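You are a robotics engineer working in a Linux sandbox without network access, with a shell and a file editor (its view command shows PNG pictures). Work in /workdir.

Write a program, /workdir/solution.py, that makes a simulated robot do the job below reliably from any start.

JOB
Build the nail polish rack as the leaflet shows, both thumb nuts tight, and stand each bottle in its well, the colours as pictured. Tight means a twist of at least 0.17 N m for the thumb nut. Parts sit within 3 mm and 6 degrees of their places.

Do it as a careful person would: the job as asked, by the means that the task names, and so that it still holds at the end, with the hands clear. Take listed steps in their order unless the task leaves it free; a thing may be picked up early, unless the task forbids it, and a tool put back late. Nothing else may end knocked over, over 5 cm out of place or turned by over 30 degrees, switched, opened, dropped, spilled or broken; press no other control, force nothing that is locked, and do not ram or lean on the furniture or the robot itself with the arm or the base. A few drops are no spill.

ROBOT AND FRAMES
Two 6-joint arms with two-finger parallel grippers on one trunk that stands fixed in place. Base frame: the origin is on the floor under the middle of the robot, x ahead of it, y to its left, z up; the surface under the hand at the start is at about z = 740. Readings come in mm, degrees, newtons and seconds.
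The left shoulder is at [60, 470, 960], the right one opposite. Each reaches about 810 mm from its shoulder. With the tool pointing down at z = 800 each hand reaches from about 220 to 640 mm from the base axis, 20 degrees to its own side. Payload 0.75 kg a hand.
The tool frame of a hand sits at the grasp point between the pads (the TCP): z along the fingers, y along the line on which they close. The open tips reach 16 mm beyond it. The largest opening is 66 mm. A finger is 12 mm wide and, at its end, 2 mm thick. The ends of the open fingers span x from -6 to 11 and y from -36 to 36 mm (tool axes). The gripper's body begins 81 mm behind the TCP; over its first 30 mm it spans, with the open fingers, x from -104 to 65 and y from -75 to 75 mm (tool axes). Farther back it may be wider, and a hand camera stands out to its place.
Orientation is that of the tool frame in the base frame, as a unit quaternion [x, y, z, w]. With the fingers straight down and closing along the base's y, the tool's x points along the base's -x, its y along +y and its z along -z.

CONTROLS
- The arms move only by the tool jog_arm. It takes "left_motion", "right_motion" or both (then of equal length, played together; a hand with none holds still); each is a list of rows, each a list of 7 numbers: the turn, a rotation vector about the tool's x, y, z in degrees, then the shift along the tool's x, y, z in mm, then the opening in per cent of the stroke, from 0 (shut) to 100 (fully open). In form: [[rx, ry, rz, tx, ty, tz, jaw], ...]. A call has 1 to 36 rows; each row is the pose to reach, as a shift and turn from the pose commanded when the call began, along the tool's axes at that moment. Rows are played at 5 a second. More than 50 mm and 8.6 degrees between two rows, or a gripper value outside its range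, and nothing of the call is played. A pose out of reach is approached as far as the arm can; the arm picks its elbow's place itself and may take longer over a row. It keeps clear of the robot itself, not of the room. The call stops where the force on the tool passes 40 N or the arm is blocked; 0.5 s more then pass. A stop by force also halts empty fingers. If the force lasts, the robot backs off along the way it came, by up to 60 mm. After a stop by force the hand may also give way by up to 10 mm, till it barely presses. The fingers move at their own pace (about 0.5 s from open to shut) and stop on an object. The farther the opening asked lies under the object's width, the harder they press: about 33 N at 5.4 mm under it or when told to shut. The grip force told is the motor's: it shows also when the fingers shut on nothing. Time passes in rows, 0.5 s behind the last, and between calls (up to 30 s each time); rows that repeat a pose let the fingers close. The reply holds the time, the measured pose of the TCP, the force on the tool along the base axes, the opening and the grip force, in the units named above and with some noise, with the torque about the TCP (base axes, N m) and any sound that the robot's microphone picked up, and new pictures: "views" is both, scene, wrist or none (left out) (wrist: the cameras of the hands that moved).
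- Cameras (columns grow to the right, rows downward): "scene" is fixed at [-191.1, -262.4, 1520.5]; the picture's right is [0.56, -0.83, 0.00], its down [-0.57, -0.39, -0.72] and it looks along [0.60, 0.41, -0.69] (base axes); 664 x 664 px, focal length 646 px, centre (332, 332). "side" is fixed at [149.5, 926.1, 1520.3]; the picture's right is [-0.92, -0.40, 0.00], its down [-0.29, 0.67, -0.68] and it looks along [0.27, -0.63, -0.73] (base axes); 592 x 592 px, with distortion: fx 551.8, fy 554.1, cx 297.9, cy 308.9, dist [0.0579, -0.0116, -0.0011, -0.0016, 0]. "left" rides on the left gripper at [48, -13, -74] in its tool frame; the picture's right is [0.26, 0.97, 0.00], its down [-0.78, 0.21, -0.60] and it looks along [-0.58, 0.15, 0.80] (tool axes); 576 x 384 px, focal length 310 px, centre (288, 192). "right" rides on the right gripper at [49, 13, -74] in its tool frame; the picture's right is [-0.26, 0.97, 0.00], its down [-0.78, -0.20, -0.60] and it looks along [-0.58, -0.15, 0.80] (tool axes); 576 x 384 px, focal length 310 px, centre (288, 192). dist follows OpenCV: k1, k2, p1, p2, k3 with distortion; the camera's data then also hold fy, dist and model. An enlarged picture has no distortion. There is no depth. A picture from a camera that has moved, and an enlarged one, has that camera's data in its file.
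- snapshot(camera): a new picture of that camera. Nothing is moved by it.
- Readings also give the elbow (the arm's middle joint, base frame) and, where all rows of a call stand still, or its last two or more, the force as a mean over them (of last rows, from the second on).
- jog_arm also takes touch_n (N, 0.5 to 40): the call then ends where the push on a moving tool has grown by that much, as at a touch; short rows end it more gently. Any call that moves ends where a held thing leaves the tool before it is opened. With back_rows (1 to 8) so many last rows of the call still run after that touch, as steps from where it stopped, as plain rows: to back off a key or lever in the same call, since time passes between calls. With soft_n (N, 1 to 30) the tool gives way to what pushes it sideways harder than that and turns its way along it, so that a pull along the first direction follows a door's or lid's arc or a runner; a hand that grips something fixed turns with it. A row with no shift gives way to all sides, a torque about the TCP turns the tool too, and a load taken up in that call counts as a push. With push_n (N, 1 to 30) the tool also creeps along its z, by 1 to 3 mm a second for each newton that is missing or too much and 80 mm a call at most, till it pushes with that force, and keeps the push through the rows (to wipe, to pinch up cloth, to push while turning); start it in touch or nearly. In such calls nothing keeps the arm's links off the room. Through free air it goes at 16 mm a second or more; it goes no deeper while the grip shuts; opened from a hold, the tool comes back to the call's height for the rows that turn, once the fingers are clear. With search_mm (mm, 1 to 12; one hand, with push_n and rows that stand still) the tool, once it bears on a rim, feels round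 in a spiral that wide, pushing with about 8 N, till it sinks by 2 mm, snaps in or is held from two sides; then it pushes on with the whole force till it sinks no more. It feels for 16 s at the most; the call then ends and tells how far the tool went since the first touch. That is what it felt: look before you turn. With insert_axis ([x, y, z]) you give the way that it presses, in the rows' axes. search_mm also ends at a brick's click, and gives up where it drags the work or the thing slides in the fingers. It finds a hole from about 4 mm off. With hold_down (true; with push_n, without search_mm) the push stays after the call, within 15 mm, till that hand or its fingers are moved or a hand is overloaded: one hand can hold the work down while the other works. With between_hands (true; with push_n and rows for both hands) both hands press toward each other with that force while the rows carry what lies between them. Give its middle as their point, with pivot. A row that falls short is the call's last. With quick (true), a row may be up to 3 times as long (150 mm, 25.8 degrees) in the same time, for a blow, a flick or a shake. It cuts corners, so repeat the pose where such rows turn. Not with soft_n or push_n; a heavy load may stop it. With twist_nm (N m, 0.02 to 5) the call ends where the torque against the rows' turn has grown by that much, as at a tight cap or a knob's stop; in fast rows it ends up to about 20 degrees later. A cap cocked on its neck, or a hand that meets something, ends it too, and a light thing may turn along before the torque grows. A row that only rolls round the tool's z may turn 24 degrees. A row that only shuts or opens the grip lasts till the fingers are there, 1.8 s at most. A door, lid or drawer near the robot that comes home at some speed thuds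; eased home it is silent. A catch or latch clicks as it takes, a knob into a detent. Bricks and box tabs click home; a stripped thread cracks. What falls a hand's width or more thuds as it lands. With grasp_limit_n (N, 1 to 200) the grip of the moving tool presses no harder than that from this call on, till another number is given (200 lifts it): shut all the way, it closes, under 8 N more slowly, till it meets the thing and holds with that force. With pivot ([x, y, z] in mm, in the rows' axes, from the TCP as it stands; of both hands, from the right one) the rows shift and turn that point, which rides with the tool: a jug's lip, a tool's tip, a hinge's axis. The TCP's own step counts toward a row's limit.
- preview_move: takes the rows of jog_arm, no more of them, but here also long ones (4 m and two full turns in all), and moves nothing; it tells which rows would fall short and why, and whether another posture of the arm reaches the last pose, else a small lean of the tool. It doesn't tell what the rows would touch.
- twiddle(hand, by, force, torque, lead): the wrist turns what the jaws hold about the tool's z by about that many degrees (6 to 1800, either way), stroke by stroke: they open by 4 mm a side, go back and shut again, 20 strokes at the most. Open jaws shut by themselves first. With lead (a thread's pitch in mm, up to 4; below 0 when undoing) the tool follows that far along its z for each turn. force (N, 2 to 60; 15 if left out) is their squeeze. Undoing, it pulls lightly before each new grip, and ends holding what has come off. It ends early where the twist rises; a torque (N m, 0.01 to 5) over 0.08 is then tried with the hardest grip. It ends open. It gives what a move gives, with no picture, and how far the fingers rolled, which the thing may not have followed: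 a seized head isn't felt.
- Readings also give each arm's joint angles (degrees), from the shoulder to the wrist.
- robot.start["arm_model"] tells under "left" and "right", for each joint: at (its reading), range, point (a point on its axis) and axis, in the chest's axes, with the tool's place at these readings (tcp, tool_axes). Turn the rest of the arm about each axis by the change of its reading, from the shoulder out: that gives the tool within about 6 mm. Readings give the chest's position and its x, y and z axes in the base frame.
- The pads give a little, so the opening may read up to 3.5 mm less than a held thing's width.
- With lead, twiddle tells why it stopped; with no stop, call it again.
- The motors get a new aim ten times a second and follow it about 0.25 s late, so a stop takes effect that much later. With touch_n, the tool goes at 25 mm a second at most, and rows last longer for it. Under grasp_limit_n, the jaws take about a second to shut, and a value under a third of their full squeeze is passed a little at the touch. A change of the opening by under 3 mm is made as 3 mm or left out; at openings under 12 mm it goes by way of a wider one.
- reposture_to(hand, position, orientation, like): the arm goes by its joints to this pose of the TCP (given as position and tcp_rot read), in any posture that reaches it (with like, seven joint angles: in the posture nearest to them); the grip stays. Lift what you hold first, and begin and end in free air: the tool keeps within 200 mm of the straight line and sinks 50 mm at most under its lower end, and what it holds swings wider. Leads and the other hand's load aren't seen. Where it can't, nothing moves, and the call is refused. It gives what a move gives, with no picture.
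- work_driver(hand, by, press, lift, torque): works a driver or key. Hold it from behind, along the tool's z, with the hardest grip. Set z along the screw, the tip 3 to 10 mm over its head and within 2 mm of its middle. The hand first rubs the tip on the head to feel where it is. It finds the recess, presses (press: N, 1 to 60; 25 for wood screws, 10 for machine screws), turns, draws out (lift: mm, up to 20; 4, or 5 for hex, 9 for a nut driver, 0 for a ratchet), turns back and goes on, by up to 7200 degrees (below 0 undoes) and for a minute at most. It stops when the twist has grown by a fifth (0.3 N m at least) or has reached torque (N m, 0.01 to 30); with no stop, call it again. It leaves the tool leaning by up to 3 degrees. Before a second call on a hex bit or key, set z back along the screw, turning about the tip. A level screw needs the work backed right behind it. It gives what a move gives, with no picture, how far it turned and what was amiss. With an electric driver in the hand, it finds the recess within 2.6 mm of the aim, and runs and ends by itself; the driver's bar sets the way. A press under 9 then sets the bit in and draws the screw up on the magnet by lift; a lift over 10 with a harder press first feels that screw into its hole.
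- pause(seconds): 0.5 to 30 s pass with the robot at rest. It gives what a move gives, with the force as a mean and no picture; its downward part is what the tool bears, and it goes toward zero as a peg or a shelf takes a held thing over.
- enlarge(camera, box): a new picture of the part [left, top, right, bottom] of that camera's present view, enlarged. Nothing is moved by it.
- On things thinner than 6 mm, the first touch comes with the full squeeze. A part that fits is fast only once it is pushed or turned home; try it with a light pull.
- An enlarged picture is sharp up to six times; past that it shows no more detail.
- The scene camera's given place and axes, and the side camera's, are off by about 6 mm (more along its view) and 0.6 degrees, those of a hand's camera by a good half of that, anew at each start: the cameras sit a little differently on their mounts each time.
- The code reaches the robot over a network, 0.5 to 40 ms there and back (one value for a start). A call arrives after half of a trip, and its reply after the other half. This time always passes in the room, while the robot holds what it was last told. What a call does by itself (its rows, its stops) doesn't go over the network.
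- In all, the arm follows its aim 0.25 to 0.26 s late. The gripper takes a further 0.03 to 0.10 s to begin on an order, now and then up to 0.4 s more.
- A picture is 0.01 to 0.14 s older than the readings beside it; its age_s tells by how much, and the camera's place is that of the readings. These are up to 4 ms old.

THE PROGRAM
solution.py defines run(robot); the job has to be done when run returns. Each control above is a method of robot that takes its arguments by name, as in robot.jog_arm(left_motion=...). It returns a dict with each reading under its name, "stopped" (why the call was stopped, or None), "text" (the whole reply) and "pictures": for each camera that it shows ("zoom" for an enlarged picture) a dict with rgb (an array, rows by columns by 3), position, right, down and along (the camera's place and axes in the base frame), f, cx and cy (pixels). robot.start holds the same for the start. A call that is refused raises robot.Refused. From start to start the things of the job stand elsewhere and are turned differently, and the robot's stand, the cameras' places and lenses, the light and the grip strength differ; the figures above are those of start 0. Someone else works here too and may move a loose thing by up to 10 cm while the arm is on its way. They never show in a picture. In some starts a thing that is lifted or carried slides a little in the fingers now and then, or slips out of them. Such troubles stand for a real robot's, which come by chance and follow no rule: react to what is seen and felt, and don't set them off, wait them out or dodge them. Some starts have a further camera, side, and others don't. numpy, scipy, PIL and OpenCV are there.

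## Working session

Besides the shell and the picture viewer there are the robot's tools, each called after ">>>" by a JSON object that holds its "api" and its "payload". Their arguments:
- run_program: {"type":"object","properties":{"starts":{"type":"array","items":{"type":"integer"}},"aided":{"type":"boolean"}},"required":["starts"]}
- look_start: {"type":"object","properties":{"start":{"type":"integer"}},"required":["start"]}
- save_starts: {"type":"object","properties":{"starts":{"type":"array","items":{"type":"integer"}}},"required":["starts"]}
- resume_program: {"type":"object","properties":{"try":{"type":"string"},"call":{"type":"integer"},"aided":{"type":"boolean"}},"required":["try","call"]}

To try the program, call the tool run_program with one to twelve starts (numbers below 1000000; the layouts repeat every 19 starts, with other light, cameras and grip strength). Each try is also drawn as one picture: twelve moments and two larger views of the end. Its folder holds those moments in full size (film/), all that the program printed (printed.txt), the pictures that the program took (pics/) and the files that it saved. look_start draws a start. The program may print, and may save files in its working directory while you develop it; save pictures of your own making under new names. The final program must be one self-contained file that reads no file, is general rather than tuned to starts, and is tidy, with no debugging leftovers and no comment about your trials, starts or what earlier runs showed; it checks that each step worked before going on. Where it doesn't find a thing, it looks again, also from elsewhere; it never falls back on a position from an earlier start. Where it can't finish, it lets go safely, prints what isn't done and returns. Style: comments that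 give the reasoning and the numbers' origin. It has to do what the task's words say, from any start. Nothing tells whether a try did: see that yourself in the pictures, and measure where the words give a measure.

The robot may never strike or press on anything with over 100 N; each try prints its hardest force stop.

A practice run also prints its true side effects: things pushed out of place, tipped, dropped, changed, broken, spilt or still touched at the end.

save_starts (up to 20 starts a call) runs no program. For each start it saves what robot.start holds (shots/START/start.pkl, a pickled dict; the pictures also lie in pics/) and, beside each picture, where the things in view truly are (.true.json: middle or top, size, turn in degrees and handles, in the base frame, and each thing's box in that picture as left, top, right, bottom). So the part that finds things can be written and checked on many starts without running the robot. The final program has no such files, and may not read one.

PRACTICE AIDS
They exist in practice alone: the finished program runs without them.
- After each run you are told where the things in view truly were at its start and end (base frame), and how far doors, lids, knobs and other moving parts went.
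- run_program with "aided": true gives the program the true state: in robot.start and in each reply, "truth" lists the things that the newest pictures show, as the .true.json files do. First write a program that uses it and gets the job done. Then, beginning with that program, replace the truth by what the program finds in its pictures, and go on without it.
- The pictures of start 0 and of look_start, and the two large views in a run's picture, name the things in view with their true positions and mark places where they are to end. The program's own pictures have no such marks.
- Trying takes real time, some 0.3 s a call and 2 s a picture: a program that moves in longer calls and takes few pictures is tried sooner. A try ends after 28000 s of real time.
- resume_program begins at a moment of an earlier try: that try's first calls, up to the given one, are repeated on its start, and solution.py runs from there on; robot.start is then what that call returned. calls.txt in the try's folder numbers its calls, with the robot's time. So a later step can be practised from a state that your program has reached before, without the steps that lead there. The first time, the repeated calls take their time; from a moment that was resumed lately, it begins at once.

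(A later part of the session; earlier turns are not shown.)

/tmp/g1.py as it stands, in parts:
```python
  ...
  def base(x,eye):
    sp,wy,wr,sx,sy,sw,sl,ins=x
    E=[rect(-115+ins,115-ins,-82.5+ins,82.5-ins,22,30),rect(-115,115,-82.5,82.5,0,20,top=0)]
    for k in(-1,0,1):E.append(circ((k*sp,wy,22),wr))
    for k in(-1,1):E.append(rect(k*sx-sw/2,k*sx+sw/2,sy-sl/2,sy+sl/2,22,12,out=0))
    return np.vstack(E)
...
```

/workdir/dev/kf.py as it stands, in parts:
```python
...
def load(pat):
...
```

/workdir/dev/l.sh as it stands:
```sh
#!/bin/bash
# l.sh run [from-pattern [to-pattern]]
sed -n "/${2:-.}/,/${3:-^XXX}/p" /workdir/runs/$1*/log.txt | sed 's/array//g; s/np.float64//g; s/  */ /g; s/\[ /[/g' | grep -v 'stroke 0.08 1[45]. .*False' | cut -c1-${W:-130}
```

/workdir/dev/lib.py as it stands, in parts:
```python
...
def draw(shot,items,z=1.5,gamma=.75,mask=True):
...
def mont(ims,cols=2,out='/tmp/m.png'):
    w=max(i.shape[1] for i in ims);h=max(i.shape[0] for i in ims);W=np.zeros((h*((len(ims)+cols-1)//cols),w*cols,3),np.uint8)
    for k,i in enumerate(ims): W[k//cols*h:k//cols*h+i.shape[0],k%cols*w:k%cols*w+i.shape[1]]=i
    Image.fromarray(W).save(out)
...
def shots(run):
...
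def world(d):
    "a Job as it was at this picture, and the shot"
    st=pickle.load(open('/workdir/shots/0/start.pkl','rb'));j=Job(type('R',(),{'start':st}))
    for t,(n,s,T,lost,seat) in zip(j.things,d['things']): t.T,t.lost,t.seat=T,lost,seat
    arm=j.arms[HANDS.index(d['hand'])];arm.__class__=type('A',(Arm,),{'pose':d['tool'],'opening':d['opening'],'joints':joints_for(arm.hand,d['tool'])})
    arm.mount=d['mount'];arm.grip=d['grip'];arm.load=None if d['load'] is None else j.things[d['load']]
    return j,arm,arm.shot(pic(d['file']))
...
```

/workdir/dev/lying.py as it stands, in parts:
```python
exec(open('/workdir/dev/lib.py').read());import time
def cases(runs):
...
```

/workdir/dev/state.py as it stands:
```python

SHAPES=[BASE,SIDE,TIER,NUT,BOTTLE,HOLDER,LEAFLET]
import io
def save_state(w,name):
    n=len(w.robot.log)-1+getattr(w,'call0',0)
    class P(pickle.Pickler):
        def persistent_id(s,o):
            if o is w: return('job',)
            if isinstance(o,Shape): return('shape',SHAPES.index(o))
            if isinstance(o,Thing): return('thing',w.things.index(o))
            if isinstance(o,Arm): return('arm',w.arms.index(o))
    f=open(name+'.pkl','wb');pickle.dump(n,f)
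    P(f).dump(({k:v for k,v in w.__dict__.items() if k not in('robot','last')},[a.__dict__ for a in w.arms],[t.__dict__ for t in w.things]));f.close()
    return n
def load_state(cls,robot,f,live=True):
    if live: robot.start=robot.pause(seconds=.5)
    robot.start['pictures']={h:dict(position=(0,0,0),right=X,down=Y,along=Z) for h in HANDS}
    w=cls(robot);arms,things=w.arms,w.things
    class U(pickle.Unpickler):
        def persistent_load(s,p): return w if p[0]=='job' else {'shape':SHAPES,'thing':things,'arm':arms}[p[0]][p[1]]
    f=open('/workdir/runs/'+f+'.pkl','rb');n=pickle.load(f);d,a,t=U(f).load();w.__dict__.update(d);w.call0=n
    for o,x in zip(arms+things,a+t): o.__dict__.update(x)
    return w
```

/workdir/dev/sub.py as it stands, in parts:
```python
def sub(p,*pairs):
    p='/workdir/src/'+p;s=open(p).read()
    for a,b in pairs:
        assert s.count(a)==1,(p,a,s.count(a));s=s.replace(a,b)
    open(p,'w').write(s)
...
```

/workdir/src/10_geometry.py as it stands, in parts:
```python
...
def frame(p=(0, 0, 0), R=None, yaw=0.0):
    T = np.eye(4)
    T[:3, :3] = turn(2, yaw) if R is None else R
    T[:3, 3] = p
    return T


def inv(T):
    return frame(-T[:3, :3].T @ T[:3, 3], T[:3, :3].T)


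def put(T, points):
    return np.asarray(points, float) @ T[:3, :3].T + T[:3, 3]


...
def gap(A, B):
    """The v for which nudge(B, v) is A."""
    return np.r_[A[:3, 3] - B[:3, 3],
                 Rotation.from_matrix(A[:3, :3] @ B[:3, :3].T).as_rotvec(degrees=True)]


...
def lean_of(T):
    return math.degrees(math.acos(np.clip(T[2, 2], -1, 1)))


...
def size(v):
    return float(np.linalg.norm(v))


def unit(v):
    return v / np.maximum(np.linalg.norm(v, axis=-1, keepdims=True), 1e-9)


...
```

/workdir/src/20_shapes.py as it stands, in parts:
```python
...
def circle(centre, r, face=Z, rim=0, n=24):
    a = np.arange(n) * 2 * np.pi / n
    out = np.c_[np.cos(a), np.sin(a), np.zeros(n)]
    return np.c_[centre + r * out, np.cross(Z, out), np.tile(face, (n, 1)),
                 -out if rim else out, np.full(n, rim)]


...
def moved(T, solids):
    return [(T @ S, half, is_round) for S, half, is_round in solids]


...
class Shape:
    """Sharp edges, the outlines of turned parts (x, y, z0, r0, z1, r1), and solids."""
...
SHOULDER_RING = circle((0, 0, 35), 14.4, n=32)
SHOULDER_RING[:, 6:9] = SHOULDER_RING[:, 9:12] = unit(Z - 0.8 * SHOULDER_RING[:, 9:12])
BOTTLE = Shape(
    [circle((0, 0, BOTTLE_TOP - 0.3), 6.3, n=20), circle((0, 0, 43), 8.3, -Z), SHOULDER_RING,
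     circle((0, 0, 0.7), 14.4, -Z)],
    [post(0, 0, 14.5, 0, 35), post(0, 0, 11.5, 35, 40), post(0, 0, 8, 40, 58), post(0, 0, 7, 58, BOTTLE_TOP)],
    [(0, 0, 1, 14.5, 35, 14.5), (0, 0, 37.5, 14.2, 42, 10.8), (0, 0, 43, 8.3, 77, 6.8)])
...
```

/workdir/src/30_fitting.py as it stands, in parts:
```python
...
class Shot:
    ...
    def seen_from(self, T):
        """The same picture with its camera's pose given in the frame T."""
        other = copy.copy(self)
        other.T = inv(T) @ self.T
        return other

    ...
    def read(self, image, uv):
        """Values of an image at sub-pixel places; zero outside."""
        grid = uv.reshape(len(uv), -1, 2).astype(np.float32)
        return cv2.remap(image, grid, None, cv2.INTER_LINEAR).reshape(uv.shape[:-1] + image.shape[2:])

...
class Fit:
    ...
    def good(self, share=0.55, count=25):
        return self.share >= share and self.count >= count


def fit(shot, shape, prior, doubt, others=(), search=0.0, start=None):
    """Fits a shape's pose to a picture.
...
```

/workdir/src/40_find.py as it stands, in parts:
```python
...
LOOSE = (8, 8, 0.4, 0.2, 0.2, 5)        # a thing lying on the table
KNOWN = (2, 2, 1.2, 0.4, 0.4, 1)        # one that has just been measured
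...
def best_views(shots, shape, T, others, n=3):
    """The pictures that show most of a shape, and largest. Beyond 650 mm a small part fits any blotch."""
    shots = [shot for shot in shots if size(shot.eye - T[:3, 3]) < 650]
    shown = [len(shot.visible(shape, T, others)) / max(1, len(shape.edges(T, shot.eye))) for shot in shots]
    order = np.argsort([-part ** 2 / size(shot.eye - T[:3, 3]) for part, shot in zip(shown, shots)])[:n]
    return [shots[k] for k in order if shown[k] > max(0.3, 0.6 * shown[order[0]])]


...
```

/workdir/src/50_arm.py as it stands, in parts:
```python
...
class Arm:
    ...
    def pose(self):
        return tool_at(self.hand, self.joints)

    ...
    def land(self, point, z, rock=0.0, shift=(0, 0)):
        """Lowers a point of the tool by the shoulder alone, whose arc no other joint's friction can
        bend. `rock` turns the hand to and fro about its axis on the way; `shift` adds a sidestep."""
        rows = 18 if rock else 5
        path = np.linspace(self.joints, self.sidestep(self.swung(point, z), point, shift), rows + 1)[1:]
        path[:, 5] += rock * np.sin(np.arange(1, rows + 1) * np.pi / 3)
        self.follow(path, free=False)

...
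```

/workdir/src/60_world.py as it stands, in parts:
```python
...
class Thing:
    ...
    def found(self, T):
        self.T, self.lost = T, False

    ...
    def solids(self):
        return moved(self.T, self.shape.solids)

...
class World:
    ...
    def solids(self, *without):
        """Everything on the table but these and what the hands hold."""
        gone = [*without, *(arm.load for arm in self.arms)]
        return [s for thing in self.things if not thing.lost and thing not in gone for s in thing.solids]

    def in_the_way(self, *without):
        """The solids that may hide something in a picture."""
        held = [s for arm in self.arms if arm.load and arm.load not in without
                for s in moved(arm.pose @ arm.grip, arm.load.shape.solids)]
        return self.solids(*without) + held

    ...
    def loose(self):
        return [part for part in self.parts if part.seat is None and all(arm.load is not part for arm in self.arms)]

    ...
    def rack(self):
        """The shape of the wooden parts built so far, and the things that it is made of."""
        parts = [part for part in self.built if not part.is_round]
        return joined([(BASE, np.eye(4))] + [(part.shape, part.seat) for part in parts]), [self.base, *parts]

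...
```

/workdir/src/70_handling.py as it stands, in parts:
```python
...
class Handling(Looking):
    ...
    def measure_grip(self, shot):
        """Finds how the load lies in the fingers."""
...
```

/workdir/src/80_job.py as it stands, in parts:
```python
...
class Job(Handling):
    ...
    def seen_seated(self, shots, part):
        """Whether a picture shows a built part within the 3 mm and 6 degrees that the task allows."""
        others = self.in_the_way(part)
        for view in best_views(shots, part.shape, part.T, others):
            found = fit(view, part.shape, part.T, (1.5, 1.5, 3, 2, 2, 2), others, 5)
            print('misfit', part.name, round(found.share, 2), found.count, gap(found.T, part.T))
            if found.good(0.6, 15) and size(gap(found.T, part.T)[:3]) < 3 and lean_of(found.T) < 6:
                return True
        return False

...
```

>>> {"api": "run_program", "payload": {"starts": [62,64,71,75,78,82], "aided": true}}

```text
start 62: the program ran to its end; ended at 1081 s after 543 calls; force stops 0; side effects: none; picture: runs/036_start62/film.png
truly, at the start (base frame, mm): rack base middle [403.0, 100.0, 751.0], turned -90.0 degrees; stepped rack side middle [496.0, 341.0, 804.0], turned -90.0 degrees; rack tier middle [299.0, 386.0, 749.0], turned 11.0 degrees; stepped rack side middle [495.0, 275.0, 804.0], turned -90.0 degrees; rack tier middle [419.0, 527.0, 749.0], turned 29.0 degrees; red nail polish middle [453.0, -218.0, 779.0], turned -2.0 degrees; pink nail polish middle [531.0, -91.0, 779.0], turned 92.0 degrees; white nail polish middle [321.0, -101.0, 779.0], turned 134.0 degrees; orange nail polish middle [255.0, -53.0, 779.0], turned 62.0 degrees; yellow nail polish middle [386.0, -236.0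, 779.0], turned 55.0 degrees; green nail polish middle [406.0, -108.0, 779.0], turned -51.0 degrees; blue nail polish middle [526.0, -272.0, 779.0], turned -15.0 degrees; purple nail polish middle [357.0, -314.0, 779.0], turned 71.0 degrees; black nail polish middle [251.0, 32.0, 779.0], turned 167.0 degrees; thumb nut middle [261.0, 157.0, 746.0], turned 177.0 degrees; thumb nut middle [285.0, 278.0, 746.0], turned 9.0 degrees
truly, at the end (base frame, mm): rack base middle [305.0, 97.0, 751.0], turned -90.0 degrees; stepped rack side middle [327.0, 192.0, 808.0], turned -90.0 degrees; rack tier middle [352.0, 97.0, 847.0], turned -90.0 degrees; stepped rack side middle [327.0, 2.0, 808.0], turned -90.0 degrees; rack tier middle [303.0, 97.0, 801.0], turned -90.0 degrees; red nail polish middle [248.0, 148.0, 791.0], turned 43.0 degrees; pink nail polish middle [249.0, 97.0, 791.0], turned 107.0 degrees; white nail polish middle [249.0, 47.0, 791.0], turned -136.0 degrees; orange nail polish middle [303.0, 147.0, 839.0], turned 131.0 degrees; yellow nail polish middle [303.0, 98.0, 839.0], turned 70.0 degrees; green nail polish middle [304.0, 48.0, 839.0], turned -66.0 degrees; blue nail polish middle [351.0, 148.0, 885.0], turned -120.0 degrees; purple nail polish middle [351.0, 98.0, 885.0], turned 100.0 degrees; black nail polish middle [352.0, 48.0, 885.0], turned 156.0 degrees; thumb nut middle [351.0, 2.0, 862.0], turned 20.0 degrees; thumb nut middle [351.0, 192.0, 862.0], turned -43.0 degrees
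[543c 1081s] END
real 1700

start 64: the program ran to its end; ended at 1307 s after 672 calls; force stops 0; side effects: none; picture: runs/036_start64/film.png
truly, at the start (base frame, mm): rack base middle [464.0, -63.0, 751.0], turned 176.0 degrees; stepped rack side middle [592.0, 248.0, 804.0], turned -97.0 degrees; rack tier middle [470.0, 325.0, 749.0], turned 0.0 degrees; stepped rack side middle [584.0, 183.0, 804.0], turned -97.0 degrees; rack tier middle [520.0, 481.0, 749.0], turned 69.0 degrees; red nail polish middle [643.0, 10.0, 779.0], turned -42.0 degrees; pink nail polish middle [633.0, -298.0, 779.0], turned 161.0 degrees; white nail polish middle [671.0, -210.0, 779.0], turned 31.0 degrees; orange nail polish middle [520.0, -428.0, 779.0], turned -145.0 degrees; yellow nail polish middle [691.0, -301.0, 779.0], turned -113.0 degrees; green nail polish middle [433.0, -366.0, 779.0], turned 93.0 degrees; blue nail polish middle [430.0, -209.0, 779.0], turned -81.0 degrees; purple nail polish middle [428.0, -289.0, 779.0], turned -174.0 degrees; black nail polish middle [602.0, -222.0, 779.0], turned -56.0 degrees; thumb nut middle [480.0, 128.0, 746.0], turned 20.0 degrees; thumb nut middle [297.0, 29.0, 746.0], turned 128.0 degrees
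truly, at the end (base frame, mm): rack base middle [368.0, 155.0, 751.0], turned 174.0 degrees; stepped rack side middle [460.0, 124.0, 808.0], turned 174.0 degrees; rack tier middle [363.0, 109.0, 847.0], turned -5.0 degrees; stepped rack side middle [272.0, 142.0, 808.0], turned 174.0 degrees; rack tier middle [369.0, 157.0, 801.0], turned -6.0 degrees; red nail polish middle [424.0, 206.0, 791.0], turned 177.0 degrees; pink nail polish middle [374.0, 211.0, 791.0], turned 5.0 degrees; white nail polish middle [324.0, 216.0, 791.0], turned -139.0 degrees; orange nail polish middle [419.0, 152.0, 839.0], turned -110.0 degrees; yellow nail polish middle [369.0, 157.0, 839.0], turned -72.0 degrees; green nail polish middle [319.0, 161.0, 839.0], turned 117.0 degrees; blue nail polish middle [413.0, 104.0, 885.0], turned -41.0 degrees; purple nail polish middle [364.0, 109.0, 885.0], turned -133.0 degrees; black nail polish middle [315.0, 113.0, 885.0], turned -16.0 degrees; thumb nut middle [270.0, 118.0, 862.0], turned -21.0 degrees; thumb nut middle [458.0, 100.0, 862.0], turned 119.0 degrees
[672c 1307s] END
real 1877

start 71: the program ran to its end; ended at 1325 s after 645 calls; force stops 0; side effects: none; picture: runs/036_start71/film.png
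truly, at the start (base frame, mm): rack base middle [580.0, -22.0, 751.0], turned 92.0 degrees; stepped rack side middle [621.0, 215.0, 804.0], turned -86.0 degrees; rack tier middle [493.0, 305.0, 749.0], turned 8.0 degrees; stepped rack side middle [625.0, 150.0, 804.0], turned -86.0 degrees; rack tier middle [362.0, 113.0, 749.0], turned -73.0 degrees; red nail polish middle [439.0, -254.0, 779.0], turned -37.0 degrees; pink nail polish middle [463.0, -365.0, 779.0], turned -174.0 degrees; white nail polish middle [548.0, -356.0, 779.0], turned -168.0 degrees; orange nail polish middle [470.0, -497.0, 779.0], turned -166.0 degrees; yellow nail polish middle [318.0, -51.0, 779.0], turned 81.0 degrees; green nail polish middle [339.0, -200.0, 779.0], turned -111.0 degrees; blue nail polish middle [609.0, -374.0, 779.0], turned 164.0 degrees; purple nail polish middle [289.0, -327.0, 779.0], turned -27.0 degrees; black nail polish middle [641.0, -238.0, 779.0], turned 59.0 degrees; thumb nut middle [454.0, 89.0, 746.0], turned -38.0 degrees; thumb nut middle [422.0, -36.0, 746.0], turned -55.0 degrees
truly, at the end (base frame, mm): rack base middle [344.0, 73.0, 751.0], turned 90.0 degrees; stepped rack side middle [324.0, -21.0, 808.0], turned 90.0 degrees; rack tier middle [299.0, 73.0, 847.0], turned -89.0 degrees; stepped rack side middle [322.0, 168.0, 808.0], turned 90.0 degrees; rack tier middle [347.0, 74.0, 801.0], turned -89.0 degrees; red nail polish middle [401.0, 25.0, 791.0], turned 39.0 degrees; pink nail polish middle [401.0, 74.0, 791.0], turned -113.0 degrees; white nail polish middle [400.0, 123.0, 791.0], turned 179.0 degrees; orange nail polish middle [348.0, 24.0, 839.0], turned -180.0 degrees; yellow nail polish middle [347.0, 74.0, 839.0],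 turned 127.0 degrees; green nail polish middle [347.0, 123.0, 839.0], turned -154.0 degrees; blue nail polish middle [299.0, 23.0, 885.0], turned -150.0 degrees; purple nail polish middle [299.0, 74.0, 885.0], turned 4.0 degrees; black nail polish middle [298.0, 123.0, 885.0], turned 105.0 degrees; thumb nut middle [298.0, 168.0, 862.0], turned -71.0 degrees; thumb nut middle [300.0, -21.0, 862.0], turned -60.0 degrees
[645c 1325s] END
real 1990

start 75: the program ran to its end; ended at 1345 s after 684 calls; force stops 0; side effects: none; picture: runs/036_start75/film.png
truly, at the start (base frame, mm): rack base middle [502.0, 0.0, 751.0], turned -90.0 degrees; stepped rack side middle [557.0, 242.0, 804.0], turned -101.0 degrees; rack tier middle [632.0, 410.0, 749.0], turned 87.0 degrees; stepped rack side middle [544.0, 177.0, 804.0], turned -101.0 degrees; rack tier middle [495.0, 458.0, 749.0], turned 94.0 degrees; red nail polish middle [656.0, -72.0, 779.0], turned -73.0 degrees; pink nail polish middle [589.0, -289.0, 779.0], turned -39.0 degrees; white nail polish middle [355.0, 78.0, 779.0], turned 162.0 degrees; orange nail polish middle [495.0, -358.0, 779.0], turned -178.0 degrees; yellow nail polish middle [295.0, -242.0, 779.0], turned -17.0 degrees; green nail polish middle [486.0, -234.0, 779.0], turned -13.0 degrees; blue nail polish middle [390.0, -353.0, 779.0], turned 37.0 degrees; purple nail polish middle [542.0, -189.0, 779.0], turned 155.0 degrees; black nail polish middle [651.0, -11.0, 779.0], turned 177.0 degrees; thumb nut middle [312.0, 166.0, 746.0], turned -8.0 degrees; thumb nut middle [334.0, -9.0, 746.0], turned -69.0 degrees
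truly, at the end (base frame, mm): rack base middle [342.0, 131.0, 751.0], turned -91.0 degrees; stepped rack side middle [364.0, 225.0, 808.0], turned -91.0 degrees; rack tier middle [388.0, 130.0, 847.0], turned 90.0 degrees; stepped rack side middle [363.0, 36.0, 808.0], turned -91.0 degrees; rack tier middle [340.0, 131.0, 801.0], turned 90.0 degrees; red nail polish middle [286.0, 180.0, 791.0], turned 77.0 degrees; pink nail polish middle [286.0, 131.0, 791.0], turned 5.0 degrees; white nail polish middle [286.0, 81.0, 791.0], turned -169.0 degrees; orange nail polish middle [341.0, 181.0, 839.0], turned -88.0 degrees; yellow nail polish middle [341.0, 131.0, 839.0], turned 28.0 degrees; green nail polish middle [340.0, 82.0, 839.0], turned 2.0 degrees; blue nail polish middle [389.0, 180.0, 885.0], turned 111.0 degrees; purple nail polish middle [388.0, 129.0, 885.0], turned -146.0 degrees; black nail polish middle [388.0, 80.0, 885.0], turned -50.0 degrees; thumb nut middle [387.0, 35.0, 862.0], turned 165.0 degrees; thumb nut middle [388.0, 225.0, 862.0], turned -63.0 degrees
877 s: something holds the right arm up
[684c 1346s] END
real 2022

start 78: the program ran to its end; ended at 1443 s after 684 calls; force stops 0; side effects: none; picture: runs/036_start78/film.png
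truly, at the start (base frame, mm): rack base middle [461.0, 119.0, 751.0], turned 99.0 degrees; stepped rack side middle [437.0, 433.0, 804.0], turned -70.0 degrees; rack tier middle [291.0, 380.0, 749.0], turned 74.0 degrees; stepped rack side middle [459.0, 371.0, 804.0], turned -70.0 degrees; rack tier middle [349.0, 568.0, 749.0], turned -163.0 degrees; red nail polish middle [384.0, -212.0, 779.0], turned -94.0 degrees; pink nail polish middle [443.0, -224.0, 779.0], turned -105.0 degrees; white nail polish middle [588.0, -70.0, 779.0], turned -34.0 degrees; orange nail polish middle [516.0, -161.0, 779.0], turned 85.0 degrees; yellow nail polish middle [309.0, -58.0, 779.0], turned -30.0 degrees; green nail polish middle [388.0, -57.0, 779.0], turned 9.0 degrees; blue nail polish middle [512.0, -60.0, 779.0], turned -87.0 degrees; purple nail polish middle [261.0, -309.0, 779.0], turned 5.0 degrees; black nail polish middle [329.0, -192.0, 779.0], turned 142.0 degrees; thumb nut middle [606.0, 125.0, 746.0], turned 157.0 degrees; thumb nut middle [285.0, 217.0, 746.0], turned 78.0 degrees
truly, at the end (base frame, mm): rack base middle [424.0, 141.0, 751.0], turned 100.0 degrees; stepped rack side middle [419.0, 44.0, 808.0], turned 100.0 degrees; rack tier middle [379.0, 133.0, 847.0], turned 100.0 degrees; stepped rack side middle [386.0, 231.0, 808.0], turned 100.0 degrees; rack tier middle [426.0, 142.0, 801.0], turned 100.0 degrees; red nail polish middle [488.0, 101.0, 791.0], turned -33.0 degrees; pink nail polish middle [479.0, 150.0, 791.0], turned -5.0 degrees; white nail polish middle [471.0, 200.0, 791.0], turned 81.0 degrees; orange nail polish middle [434.0, 92.0, 839.0], turned -175.0 degrees; yellow nail polish middle [425.0, 142.0, 839.0],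 turned -109.0 degrees; green nail polish middle [417.0, 191.0, 839.0], turned -101.0 degrees; blue nail polish middle [388.0, 84.0, 885.0], turned -61.0 degrees; purple nail polish middle [378.0, 132.0, 885.0], turned 30.0 degrees; black nail polish middle [370.0, 181.0, 885.0], turned 168.0 degrees; thumb nut middle [362.0, 227.0, 862.0], turned 130.0 degrees; thumb nut middle [395.0, 40.0, 862.0], turned 158.0 degrees
1391 s: the pink bottle is not in its place
[684c 1443s] END
real 2172

start 82: the program ran to its end; ended at 1348 s after 652 calls; force stops 0; side effects: none; picture: runs/036_start82/film.png
truly, at the start (base frame, mm): rack base middle [439.0, 56.0, 751.0], turned 92.0 degrees; stepped rack side middle [533.0, 301.0, 804.0], turned -103.0 degrees; rack tier middle [420.0, 375.0, 749.0], turned 0.0 degrees; stepped rack side middle [518.0, 237.0, 804.0], turned -103.0 degrees; rack tier middle [586.0, 479.0, 749.0], turned -24.0 degrees; red nail polish middle [571.0, -238.0, 779.0], turned 163.0 degrees; pink nail polish middle [477.0, -170.0, 779.0], turned 19.0 degrees; white nail polish middle [564.0, -107.0, 779.0], turned -3.0 degrees; orange nail polish middle [321.0, -219.0, 779.0], turned 154.0 degrees; yellow nail polish middle [459.0, -255.0, 779.0], turned -153.0 degrees; green nail polish middle [606.0, -27.0, 779.0], turned -165.0 degrees; blue nail polish middle [579.0, -186.0, 779.0], turned -102.0 degrees; purple nail polish middle [328.0, -358.0, 779.0], turned -173.0 degrees; black nail polish middle [357.0, -115.0, 779.0], turned 130.0 degrees; thumb nut middle [355.0, 439.0, 746.0], turned -105.0 degrees; thumb nut middle [277.0, 399.0, 746.0], turned -123.0 degrees
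truly, at the end (base frame, mm): rack base middle [307.0, 59.0, 751.0], turned 94.0 degrees; stepped rack side middle [292.0, -37.0, 808.0], turned 94.0 degrees; rack tier middle [309.0, 59.0, 801.0], turned -86.0 degrees; stepped rack side middle [279.0, 152.0, 808.0], turned 94.0 degrees; rack tier middle [261.0, 56.0, 847.0], turned -86.0 degrees; red nail polish middle [367.0, 14.0, 791.0], turned 122.0 degrees; pink nail polish middle [364.0, 62.0, 791.0], turned 127.0 degrees; white nail polish middle [360.0, 113.0, 791.0], turned -43.0 degrees; orange nail polish middle [313.0, 10.0, 839.0], turned 113.0 degrees; yellow nail polish middle [309.0, 60.0, 839.0], turned -44.0 degrees; green nail polish middle [305.0, 109.0, 839.0], turned 153.0 degrees; blue nail polish middle [265.0, 7.0, 885.0], turned -83.0 degrees; purple nail polish middle [261.0, 57.0, 885.0], turned -139.0 degrees; black nail polish middle [257.0, 107.0, 885.0], turned 164.0 degrees; thumb nut middle [255.0, 151.0, 862.0], turned 178.0 degrees; thumb nut middle [268.0, -38.0, 862.0], turned 161.0 degrees
1067 s: the pink bottle is not in its place
1226 s: the way is out of reach
[652c 1348s] END
real 2137
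```

```bash
cd /workdir; for r in 62 64 71 75 78 82; do echo "## $r"; grep -E " s: |thud|find_lost|Not done|The rack is" runs/036_start$r/log.txt | cut -c1-150; done; echo; W=170 dev/l.sh 036_start75 '==== 8' '==== 9' | head -30;  W=170 dev/l.sh 036_start78 '==== inspect' | tail -32
```

```text
## 62
The rack is built, both nuts are tight and all bottles are in their wells.
## 64
The rack is built, both nuts are tight and all bottles are in their wells.
## 71
The rack is built, both nuts are tight and all bottles are in their wells.
## 75
877 s: something holds the right arm up
The rack is built, both nuts are tight and all bottles are in their wells.
## 78
1391 s: the pink bottle is not in its place
The rack is built, both nuts are tight and all bottles are in their wells.
## 82
1067 s: the pink bottle is not in its place
1226 s: the way is out of reach
The rack is built, both nuts are tight and all bottles are in their wells.

[433c 847s] ==== 8 black bottle
[433c 847s] pick right black bottle 53 [650.8 -12.5]
877 s: something holds the right arm up
[441c 880s] pick right black bottle 53 [652.3 -12. ]
[452c 906s] put_down right [290. -40.]
 grip 0.75 47 [-1.1 0.7 -1.3 -0.5 -1.8 0.6]
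[460c 926s] pick left black bottle 0 [289.4 -37.3]
 grip 0.87 60 [0.4 -1. -0.5 1.2 0.4 -0. ]
 grip 0.93 54 [0.3 -0.1 0.8 0.2 0.8 -0. ]
entered black bottle [-0.4 -0. 4.7 0.4 1.3 0.2] -5.3 [-0.9, 1.5, -0.2]
home -0.8 [5.0, -6.0, 0.9]
misfit black bottle 0.88 81 [0.7 -0.7 -0.9 -0.3 0.2 0. ]
[480c 964s] ==== 9 orange bottle
[648c 1365s] ==== inspect 
misfit blue bottle 0.74 73 [1.1 -0.3 1.2 0.1 -0.8 0. ]
misfit purple bottle 0.77 76 [0.2 -0.8 0.6 0.1 -0.2 -0. ]
misfit black bottle 0.77 78 [0.9 -1.4 0.7 -0.3 -0.7 -0. ]
misfit orange bottle 0.89 57 [-0.8 -0.6 0.1 0.4 0.6 0. ]
misfit yellow bottle 0.84 63 [-0.8 -0.7 0.9 -1. -0.3 -0. ]
misfit green bottle 0.82 81 [-0.2 0.3 3.3 -1.4 -0.5 -0. ]
misfit green bottle 0.78 77 [-0.3 0.4 2.8 -0.8 -0.2 -0. ]
misfit red bottle 0.83 70 [0.3 -1. 1.1 -0.7 0.1 0. ]
misfit pink bottle 0.86 81 [0.6 -0.6 3.1 -1.8 -1.4 -0. ]
misfit pink bottle 0.85 80 [0.6 -0.4 3.1 -1.7 -1.4 0. ]
misfit pink bottle 0.84 79 [0.6 -0.4 3.2 -1.7 -1.4 -0. ]
misfit pink bottle 0.86 81 [0.7 -0.5 3.1 -1.8 -1.4 0. ]
misfit pink bottle 0.87 77 [0.4 -0.2 3. -1.9 -0.5 -0. ]
1391 s: the pink bottle is not in its place
misfit blue bottle 0.72 64 [1.1 -0. 0.5 -0. -0.8 0. ]
misfit purple bottle 0.7 69 [0.1 -0.3 0.1 0.2 -0.1 -0. ]
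misfit black bottle 0.74 75 [0.2 -0.5 0. 1.7 -0.1 -0. ]
misfit orange bottle 0.86 55 [-1. -0.4 -0. -0.1 0.3 0. ]
misfit yellow bottle 0.84 63 [-1.1 -0.6 1. -1.1 -0.4 0. ]
misfit green bottle 0.8 78 [-0.4 -0.1 2.7 -1.6 -0.3 -0. ]
misfit red bottle 0.82 68 [1.5 -0.5 -0. 0.4 -0.6 0. ]
[665c 1405s] pick left pink bottle 0 [479.8 149.9]
 grip 0.78 58 [0.2 0.5 1.6 -0.6 1.2 0. ]
 grip 0.69 42 [-0.7 -0.6 -0.4 0.5 -0.9 -0. ]
entered pink bottle [-0.5 0.4 5.1 0.3 -0.1 -0.3] -4.9 [-1.7, 0.6, 1.4]
home 1.5 [-1.2, -0.1, 17.6]
misfit pink bottle 0.71 68 [0.4 -1. 2.6 -0. -0. -0. ]
misfit white bottle 0.86 83 [0.3 -0.8 2.5 -1. -0.7 -0. ]
The rack is built, both nuts are tight and all bottles are in their wells.
[684c 1443s] END
```

```bash
cd /workdir; grep -n -B22 -A12 "pink bottle is not in" runs/036_start82/log.txt | sed 's/array//g; s/  */ /g' | cut -c1-150; grep -n -B8 -A8 "out of reach" runs/036_start82/log.txt | sed 's/array//g; s/  */ /g' | cut -c1-150;  grep -n -B6 -A8 "holds the right" runs/036_start75/log.txt | sed 's/array//g; s/  */ /g' | cut -c1-150
```

```text
118-home -0.3 [0.8, 0.2, 16.0]
119-misfit green bottle 0.83 80 [-0.4 -1.1 3.7 -0.1 -0.7 0. ]
120-misfit green bottle 0.81 78 [-0.7 -0.9 3.7 -0.1 -0.6 -0. ]
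121-misfit green bottle 0.77 67 [ 0.1 -1.2 1.1 -0.1 -0.8 0. ]
122-[478c 973s] ==== 12 red bottle
123-[478c 973s] pick right red bottle 0 [ 570.3 -235.3]
124- grip 0.84 63 [ 0.2 0.2 -0.1 -0.7 0.8 0. ]
125- grip 0.85 53 [ 0.8 0.4 -0.9 -0.3 0.1 0. ]
126-entered red bottle [-0.2 -1. 5.5 -0.4 0.2 -0. ] -4.5 [-0.6, -2.4, 0.8]
127-home -0.0 [1.9, 2.1, 15.2]
128-misfit red bottle 0.69 64 [ 0.1 0.7 -0.9 0.7 1.1 0. ]
129-[497c 1012s] ==== 13 pink bottle
130-[497c 1012s] pick right pink bottle 20 [ 474.9 -167.4]
131- grip 0.76 72 [ 0.9 -0.3 -1.5 0.2 0.3 -0.1]
132- grip 0.65 52 [ 0.4 -0.1 0.1 0. 0.6 0. ]
133-entered pink bottle [ 0.3 -0. 5.5 -0.8 -0. -0.2] -4.5 [0.1, -1.0, 1.8]
134-home 0.6 [2.1, 3.0, 7.6]
135-misfit pink bottle 0.75 72 [0.6 1.8 3.6 1.8 0.3 0. ]
136-misfit pink bottle 0.74 71 [0.3 1.6 3.6 1.9 0.3 0. ]
137-misfit pink bottle 0.74 71 [ 0.5 1.6 3.7 1.9 0.3 -0. ]
138-misfit pink bottle 0.75 72 [0.5 1.5 3.6 1.8 0.3 0. ]
139-misfit pink bottle 0.89 93 [ 0.2 0. 3.1 -1.7 -0.2 0. ]
140:1067 s: the pink bottle is not in its place
141-[524c 1070s] pick left pink bottle 0 [360.9 68.4]
142- grip 0.74 52 [ 0.3 0.4 2.4 -0.6 1.1 0. ]
143- grip 0.73 43 [-1.1 -0.4 0. 0.4 -1.1 0. ]
144-entered pink bottle [ 0.1 1.8 5.5 0.4 -0.8 -0.1] -4.5 [0.6, 0.8, 1.8]
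145-home 1.3 [-6.1, 8.2, 9.7]
146-misfit pink bottle 0.71 67 [ 0.6 -1. 1.9 -0.1 -0.4 0. ]
147-[546c 1105s] ==== 14 white bottle
148-[546c 1105s] pick right white bottle 20 [ 563.1 -104.4]
149- grip 0.76 71 [ 0.5 -0.1 -1.3 -0.2 0.8 0.1]
150- grip 0.76 63 [ 0.9 0.2 -0.7 -0.1 0.4 0. ]
151-entered white bottle [-0.3 -1.6 10.1 -0.2 0.4 -0.3] 0.1 [-3.5, -7.0, 0.7]
152- grip 0.76 71 [-0.9 -0.2 0.7 0.1 -0.4 -0. ]
157-entered white bottle [-0.2 -0.9 8.7 -0.5 0.5 0.1] -1.3 [-1.9, -3.7, 2.0]
158- grip 0.75 70 [-0.8 -0.2 0.3 0.1 -0.7 -0. ]
159- grip 0.77 62 [ 0.8 0.1 -0.4 -0.1 0.5 0. ]
160-entered white bottle [-0.5 -0.3 8. -0.8 0.4 0. ] -2.0 [2.7, 4.6, 1.6]
161- grip 0.75 67 [-2.7 -0.4 1.3 0.3 -2.8 -0.1]
162- grip 0.76 59 [ 0.6 0.1 -0.6 -0.1 0.1 0. ]
163-entered white bottle [ 0.1 -0.6 8.3 -0. 0. 0.1] -1.7 [-4.4, -7.5, 2.8]
164- grip 0.82 72 [-1.8 -0.2 0.9 0.2 -1.6 -0. ]
165:1226 s: the way is out of reach
166-[606c 1231s] put_down right [ 370. -112.5]
167- grip 0.76 67 [-0.1 0. 0.1 -0. -0. 0. ]
168-[613c 1246s] pick left white bottle 20 [ 372.1 -109.9]
169- grip 0.72 63 [ 0.7 -0.2 -1.1 0.2 0.2 -0.1]
170- grip 0.72 52 [ 0. 0.1 0. -0.2 0.1 0.1]
171-entered white bottle [-0. 0.8 4.6 0.8 -0.2 -0.3] -5.4 [-2.2, 1.7, 1.0]
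172-home 1.7 [-3.5, 6.5, 18.9]
173-misfit white bottle 0.73 71 [ 1.3 -0.6 3.7 -0.9 0.2 0. ]
99- grip 0.89 58 [ 0.2 -0.1 0.1 0.1 0.2 -0. ]
100-entered purple bottle [-0.9 -0.3 2.9 0.4 0.9 0.1] -7.1 [0.1, 1.4, 0.6]
101-home 0.6 [1.3, -0.3, 9.3]
102-misfit purple bottle 0.89 84 [-0.2 -1.3 0.8 -0. -0.4 0. ]
103-[433c 847s] ==== 8 black bottle
104-[433c 847s] pick right black bottle 53 [650.8 -12.5]
105:877 s: something holds the right arm up
106-[441c 880s] pick right black bottle 53 [652.3 -12. ]
107-[452c 906s] put_down right [290. -40.]
108- grip 0.75 47 [-1.1 0.7 -1.3 -0.5 -1.8 0.6]
109-[460c 926s] pick left black bottle 0 [289.4 -37.3]
110- grip 0.87 60 [ 0.4 -1. -0.5 1.2 0.4 -0. ]
111- grip 0.93 54 [ 0.3 -0.1 0.8 0.2 0.8 -0. ]
112-entered black bottle [-0.4 -0. 4.7 0.4 1.3 0.2] -5.3 [-0.9, 1.5, -0.2]
113-home -0.8 [5.0, -6.0, 0.9]
```

```bash
cd /workdir; cat > /tmp/st2.py <<'E'
import re,glob,sys,numpy as np
np.set_printoptions(suppress=True,precision=2,linewidth=200)
for pre in sys.argv[1:]:
    M=[];H=[];G=[];E=[];tries=0;n=0
    for f in glob.glob(f'/workdir/runs/{pre}*/log.txt'):
        cur=''
        for l in open(f):
            if '====' in l: cur=l
            if 'bottle' not in cur and 'inspect' not in cur: continue
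            v=[float(x) for x in re.findall(r'-?\d+\.?\d*',l)]
            if l.startswith('misfit'): M.append(v)
            if l.startswith('home'): H.append(v[0])
            if l.startswith('   grip'): G.append(v)
            if l.startswith('entered'): E.append(v[:7])
    M,G,E=map(np.array,(M,G,E));P=lambda x:np.percentile(x,[5,25,50,75,95])
    print(pre,'misfit share',P(M[:,0]),'z',P(M[:,4]),'\n   home',P(H),'grip share',P(G[:,0]),'entries',len(E),'homes',len(H))
E
python3 /tmp/st2.py 031 033 036; cat > /tmp/t12.py <<'E'
exec(open('/workdir/dev/lib.py').read())
S=shots('036_start82');ims=[]
for c in sorted(S):
    d=S[c]
    if 546<c<604 and d['load'] is not None:
        j,arm,s=world(d);t={x['name']:x for x in d['truth']};w=t.get('white nail polish');b=t.get('rack base')
        g=j.measure_grip(s);T=arm.pose@arm.grip
        rel=put(inv(j.base.T)@T,39*Z)
        tr=put(inv(frame((*b['centre'][:2],740),yaw=b['yaw'])),np.array(w['centre'])) if w and b else None
        r=fit(s,j.rack[0],j.base.T,KNOWN,j.in_the_way(*j.rack[1]),3)
        print(c,rel,tr,w and w['tilt'],round(lean_of(T),1),'rack',round(r.share,2),r.count,gap(r.T,j.base.T),arm.joints)
        if len(ims)<4: ims.append(draw(s,[(BOTTLE,T,[]),(j.rack[0],j.base.T,j.in_the_way(*j.rack[1]))],z=1.3))
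mont(ims,2)
E
python3 /tmp/t12.py
```

```text
031 misfit share [0.5  0.79 0.85 0.89 0.94] z [-1.28  0.1   0.8   2.    2.58] 
   home [-1.37 -0.4   0.4   1.2   2.16] grip share [0.69 0.77 0.82 0.87 0.91] entries 64 homes 44
033 misfit share [0.74 0.8  0.85 0.9  0.95] z [-1.08  0.3   1.1   1.8   2.9 ] 
   home [-1.39 -0.78 -0.05  0.65  1.49] grip share [0.74 0.79 0.85 0.89 0.93] entries 68 homes 62
036 misfit share [0.72 0.8  0.84 0.88 0.92] z [-0.57  0.43  1.4   2.6   3.8 ] 
   home [-1.47 -0.6  -0.    0.6   1.52] grip share [0.72 0.77 0.84 0.88 0.94] entries 67 homes 56Traceback (most recent call last):
  File "/tmp/t12.py", line 7, in <module>
    g=j.measure_grip(s);T=arm.pose@arm.grip
  File "/workdir/src/70_handling.py", line 133, in measure_grip
    other = fit(view, shape, T, doubt, others)
  File "/workdir/src/30_fitting.py", line 154, in fit
    E = shot.visible(shape, T, others)
  File "/workdir/src/30_fitting.py", line 84, in visible
    E = shape.edges(T, self.eye)
  File "/workdir/src/20_shapes.py", line 58, in edges
    e = put(inv(T), eye)
            ~~~^^^
  File "/workdir/src/10_geometry.py", line 43, in inv
    return frame(-T[:3, :3].T @ T[:3, 3], T[:3, :3].T)
                  ~^^^^^^^^
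TypeError: 'NoneType' object is not subscriptable
```

View /tmp/m.png

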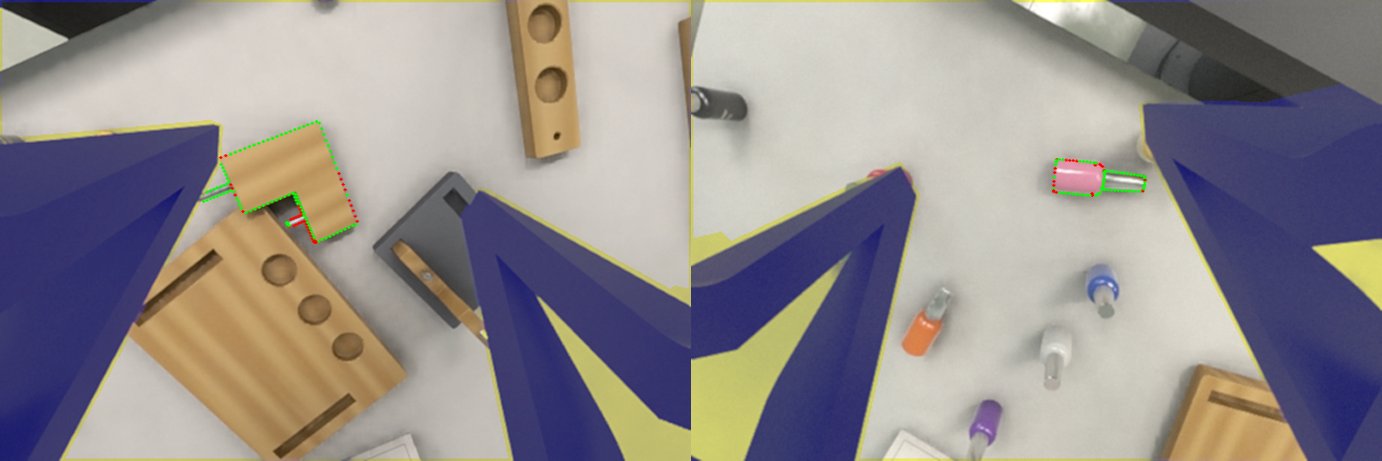

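```bash
cd /workdir; sed -i "s/arm.grip=d\['grip'\];/arm.grip=arm.first_grip=d['grip'];/" dev/lib.py; python3 /tmp/t12.py
```

```text
555 [ 48.67 -57.76  82.33] [ 48.18 -56.5   82.  ] 0 1.3 rack 0.77 51 [ 0.45 -0.93  0.87  0.17 -0.22 -0.42] [ 61.19  60.84  32.26   6.45  68.23 -19.67]
568 [ 48.5  -56.26  61.15] [ 48.25 -55.5   60.  ] 1 0.5 rack 0.73 30 [ 0.64  0.13  0.34  0.08 -0.3  -0.17] [ 61.19  59.55  39.25   7.07  61.24 -20.03]
571 [ 51.44 -57.76  88.05] [ 51.17 -56.71  88.  ] 1 0.5 rack 0.86 56 [-0.04 -0.95  0.86  0.26 -0.24 -0.29] [ 61.3   58.56  36.06   6.57  64.94 -19.74]
578 [ 49.89 -56.96  59.12] [ 49.24 -55.57  59.  ] 1 0.6 rack 0.71 30 [ 0.88  0.11  0.27  0.19 -0.22  0.04] [ 61.26  59.97  38.75   6.76  61.39 -19.93]
581 [ 51.02 -57.33  80.38] [ 49.17 -56.57  80.  ] 2 0.7 rack 0.85 52 [ 0.7  -0.35  0.76  0.14 -0.37  0.14] [ 61.25  58.41  37.85   6.75  63.36 -19.64]
586 [ 49.4  -56.47  59.74] [ 48.25 -55.5   59.  ] 1 0.7 rack 0.82 31 [ 0.32  0.54  0.34  0.05 -0.27 -0.09] [ 61.17  60.4   37.7    6.95  62.46 -20.14]
589 [ 50.44 -56.95  84.44] [ 49.17 -56.57  84.  ] 1 0.6 rack 0.83 52 [-0.07  0.34  0.83  0.   -0.18 -0.16] [ 61.39  58.68  36.42   6.15  64.89 -19.33]
592 [ 50.23 -56.19  59.02] [ 50.24 -55.64  58.  ] 0 0.9 rack 0.79 30 [-0.    0.14  0.4   0.03 -0.31 -0.22] [ 61.39  61.44  35.69   6.44  63.77 -19.42]
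595 [ 51.48 -56.39  84.72] [ 50.24 -55.64  84.  ] 3 2.7 rack 0.87 54 [ 0.04 -0.42  0.68  0.24 -0.23  0.  ] [ 61.39  59.04  35.62   6.44  65.5  -19.37]
602 [ 49.45 -56.45  59.26] [ 49.24 -55.57  59.  ] 1 0.0 rack 0.79 26 [ 0.58  0.42  0.13  0.03 -0.19  0.14] [ 61.51  64.11  29.95   5.66  68.58 -18.72]
```

View /tmp/m.png

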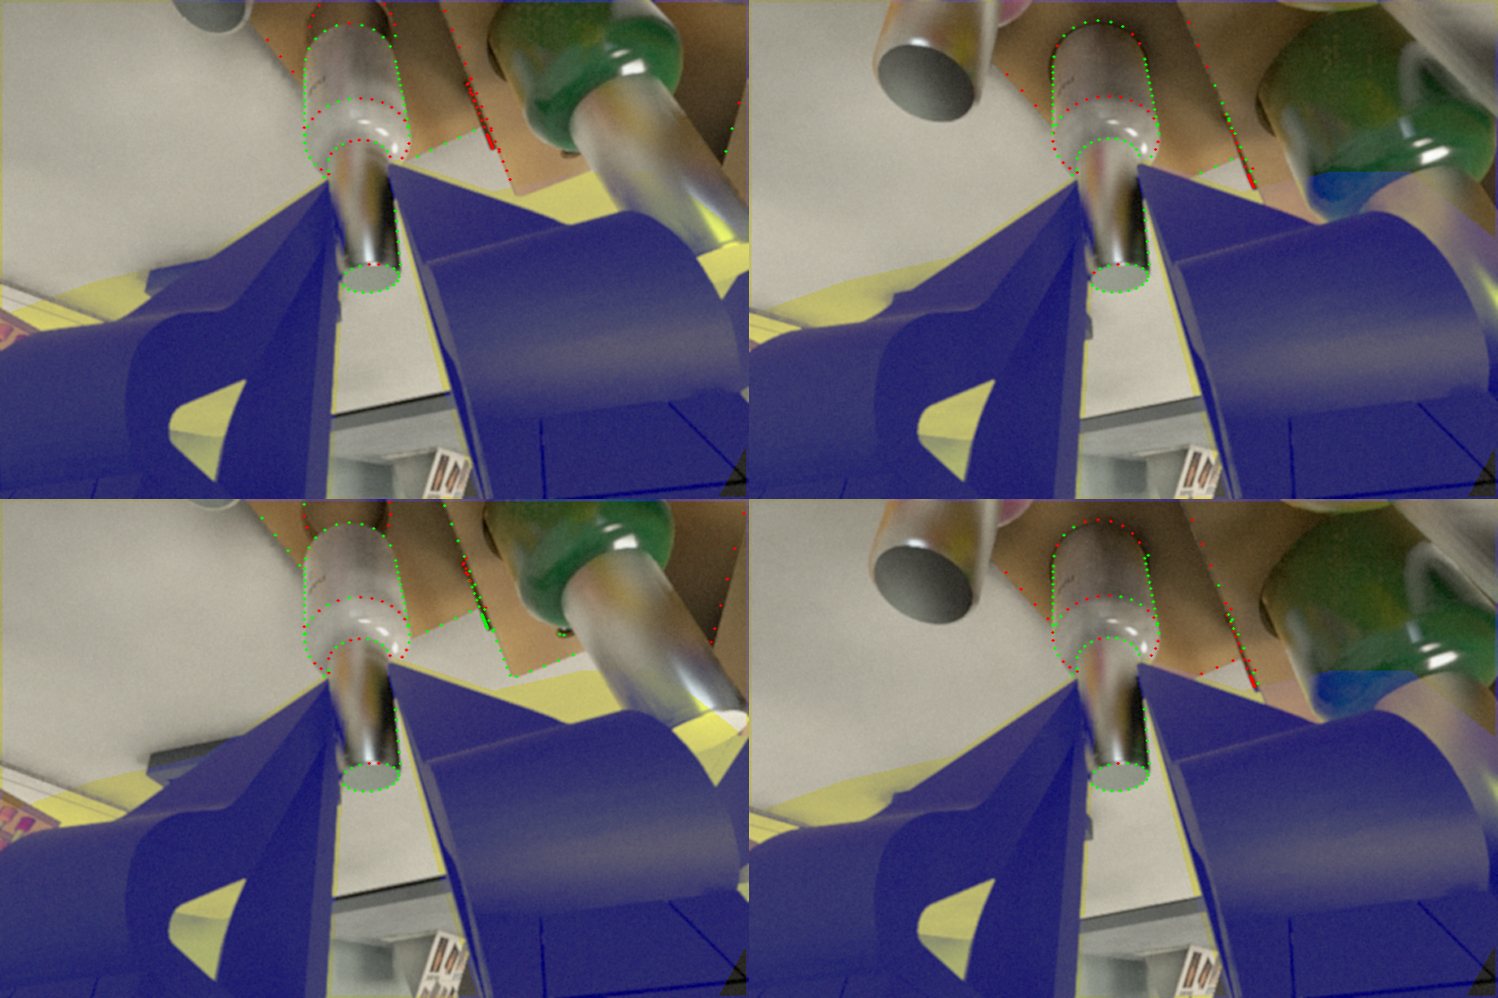

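```bash
cd /workdir; cat > /tmp/t13.py <<'E'
exec(open('/workdir/dev/lib.py').read())
data=[];hand=[];loose=[]
for run in ['036_start78','036_start82','036_start64','036_start71','033_start91','033_start85']:
    S=shots(run)
    for c in sorted(S):
        d=S[c]
        if 'look_at_rack' in d['by'] or d['by'][-2:]==['do','shot']:
            j,arm,s=world(d)
            for p in j.built:
                if p.shape is BOTTLE and best_views([s],BOTTLE,p.T,j.in_the_way(p)) and size(p.T[:3,3]-s.eye)<300: data.append((s,p.T,j.in_the_way(p)))
        elif d['load'] is not None and d['load']>=9 and c%2:
            j,arm,s=world(d);hand.append((s.seen_from(s.tool),arm.grip,moved(inv(s.tool),j.solids())))
        elif 'pick' in d['by']:
            j,arm,s=world(d);p=min(j.loose,key=lambda p:size(p.T[:3,3]-arm.pose[:3,3]))
            if p.shape is BOTTLE: loose.append((s,p.T,j.in_the_way(p)))
print(len(data),len(hand),len(loose));P=lambda x:np.percentile(x,[2,25,50,75,98])
for k,z,cone in ((0,35,0),(.8,35,1),(2,35,1),(8,35,1),(8,36.5,1),(8,36.5,0)):
    R=circle((0,0,z),14.4,n=32)
    if k: R[:,6:9]=R[:,9:12]=unit(Z-k*R[:,9:12])
    B=Shape([circle((0,0,77.7),6.3,n=20),circle((0,0,43),8.3,-Z),R,circle((0,0,.7),14.4,-Z)],BOTTLE.solids,[c for i,c in enumerate(BOTTLE.cones) if cone or i!=1])
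    F=[(fit(s,B,T,(1.5,1.5,3,2,2,2),o,5),T) for s,T,o in data];F=[(f,T) for f,T in F if f.count>15]
    H=[(fit(s,B,T,(3,1,2,.8,3,.8),o,3),T) for s,T,o in hand]
    L=[fit(s,B,T,LOOSE,o,10) for s,T,o in loose]
    print(k,z,cone,'seated',P([f.share for f,T in F]),P([gap(f.T,T)[2] for f,T in F]),'hand',P([f.share for f,T in H]),np.median([gap(f.T,T) for f,T in H],0)[[0,2,4]],'loose',P([f.share for f in L]))
E
python3 /tmp/t13.py; grep -n "land(" src/*.py
```

```text
139 83 87
0 35 0 seated [0.7  0.76 0.8  0.84 0.94] [-0.68  0.05  0.71  1.51  2.93] hand [0.61 0.76 0.83 0.87 0.93] [ 0.08 -0.07  0.28] loose [0.54 0.82 0.86 0.89 0.94]
0.8 35 1 seated [0.68 0.77 0.81 0.85 0.94] [-0.79  0.22  0.71  1.45  3.09] hand [0.64 0.76 0.83 0.87 0.93] [ 0.08 -0.11  0.28] loose [0.58 0.82 0.86 0.89 0.94]
2 35 1 seated [0.69 0.81 0.84 0.88 0.93] [-0.6   0.31  0.84  1.45  2.91] hand [0.65 0.79 0.83 0.87 0.93] [ 0.08 -0.12  0.27] loose [0.57 0.82 0.86 0.9  0.94]
8 35 1 seated [0.69 0.81 0.84 0.88 0.94] [-0.58  0.33  0.83  1.5   3.01] hand [0.64 0.8  0.84 0.87 0.94] [ 0.1  -0.12  0.23] loose [0.58 0.82 0.86 0.89 0.93]
8 36.5 1 seated [0.72 0.81 0.86 0.91 0.96] [-0.61  0.33  0.81  1.36  2.8 ] hand [0.63 0.79 0.84 0.89 0.97] [ 0.06 -0.14  0.3 ] loose [0.58 0.8  0.84 0.86 0.92]
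8 36.5 0 seated [0.69 0.81 0.85 0.9  0.96] [-0.95  0.21  0.7   1.31  2.69] hand [0.63 0.79 0.84 0.89 0.97] [ 0.08 -0.14  0.29] loose [0.58 0.8  0.84 0.87 0.92]
src/50_arm.py:219:    def land(self, point, z, rock=0.0, shift=(0, 0)):
src/80_job.py:225:        arm.land(foot, S[2, 3] + rise - 6.5, rock=1.2 * is_tier)
```

```bash
cd /workdir; cat > /tmp/e.py <<'E'
exec(open('/workdir/dev/sub.py').read())
sub('20_shapes.py',("unit(Z - 0.8 * SHOULDER_RING","unit(Z - 2 * SHOULDER_RING"))
sub('80_job.py',("""        arm.land(foot, S[2, 3] + rise - 6.5, rock=1.2 * is_tier)
""","""        arm.land(foot, S[2, 3] + rise - 6.5, rock=1.2 * is_tier)
        miss = S[:3, 3] + rise * Z - put(arm.pose, foot)
        if arm.load.shape is BOTTLE and miss[2] < 3:  # under some 10 N its rounded foot slides off the well's rim
            arm.land(foot, S[2, 3] + rise - 10, shift=np.clip(miss[:2], -1.5, 1.5))
"""),("""            if found.good(0.6, 15) and size(gap(found.T, part.T)[:3]) < 3 and lean_of(found.T) < 6:
""","""            # Seen from above, a bottle's height is in doubt by 3 mm; one that has missed its well is 10 mm higher.
            miss = gap(found.T, part.T)[:3] * (1, 1, 0.55 if part.shape is BOTTLE else 1)
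            if found.good(0.6, 15) and size(miss) < 3 and lean_of(found.T) < 6:
"""))
E
python3 /tmp/e.py; dev/b.sh
```

```text
(no output)
```

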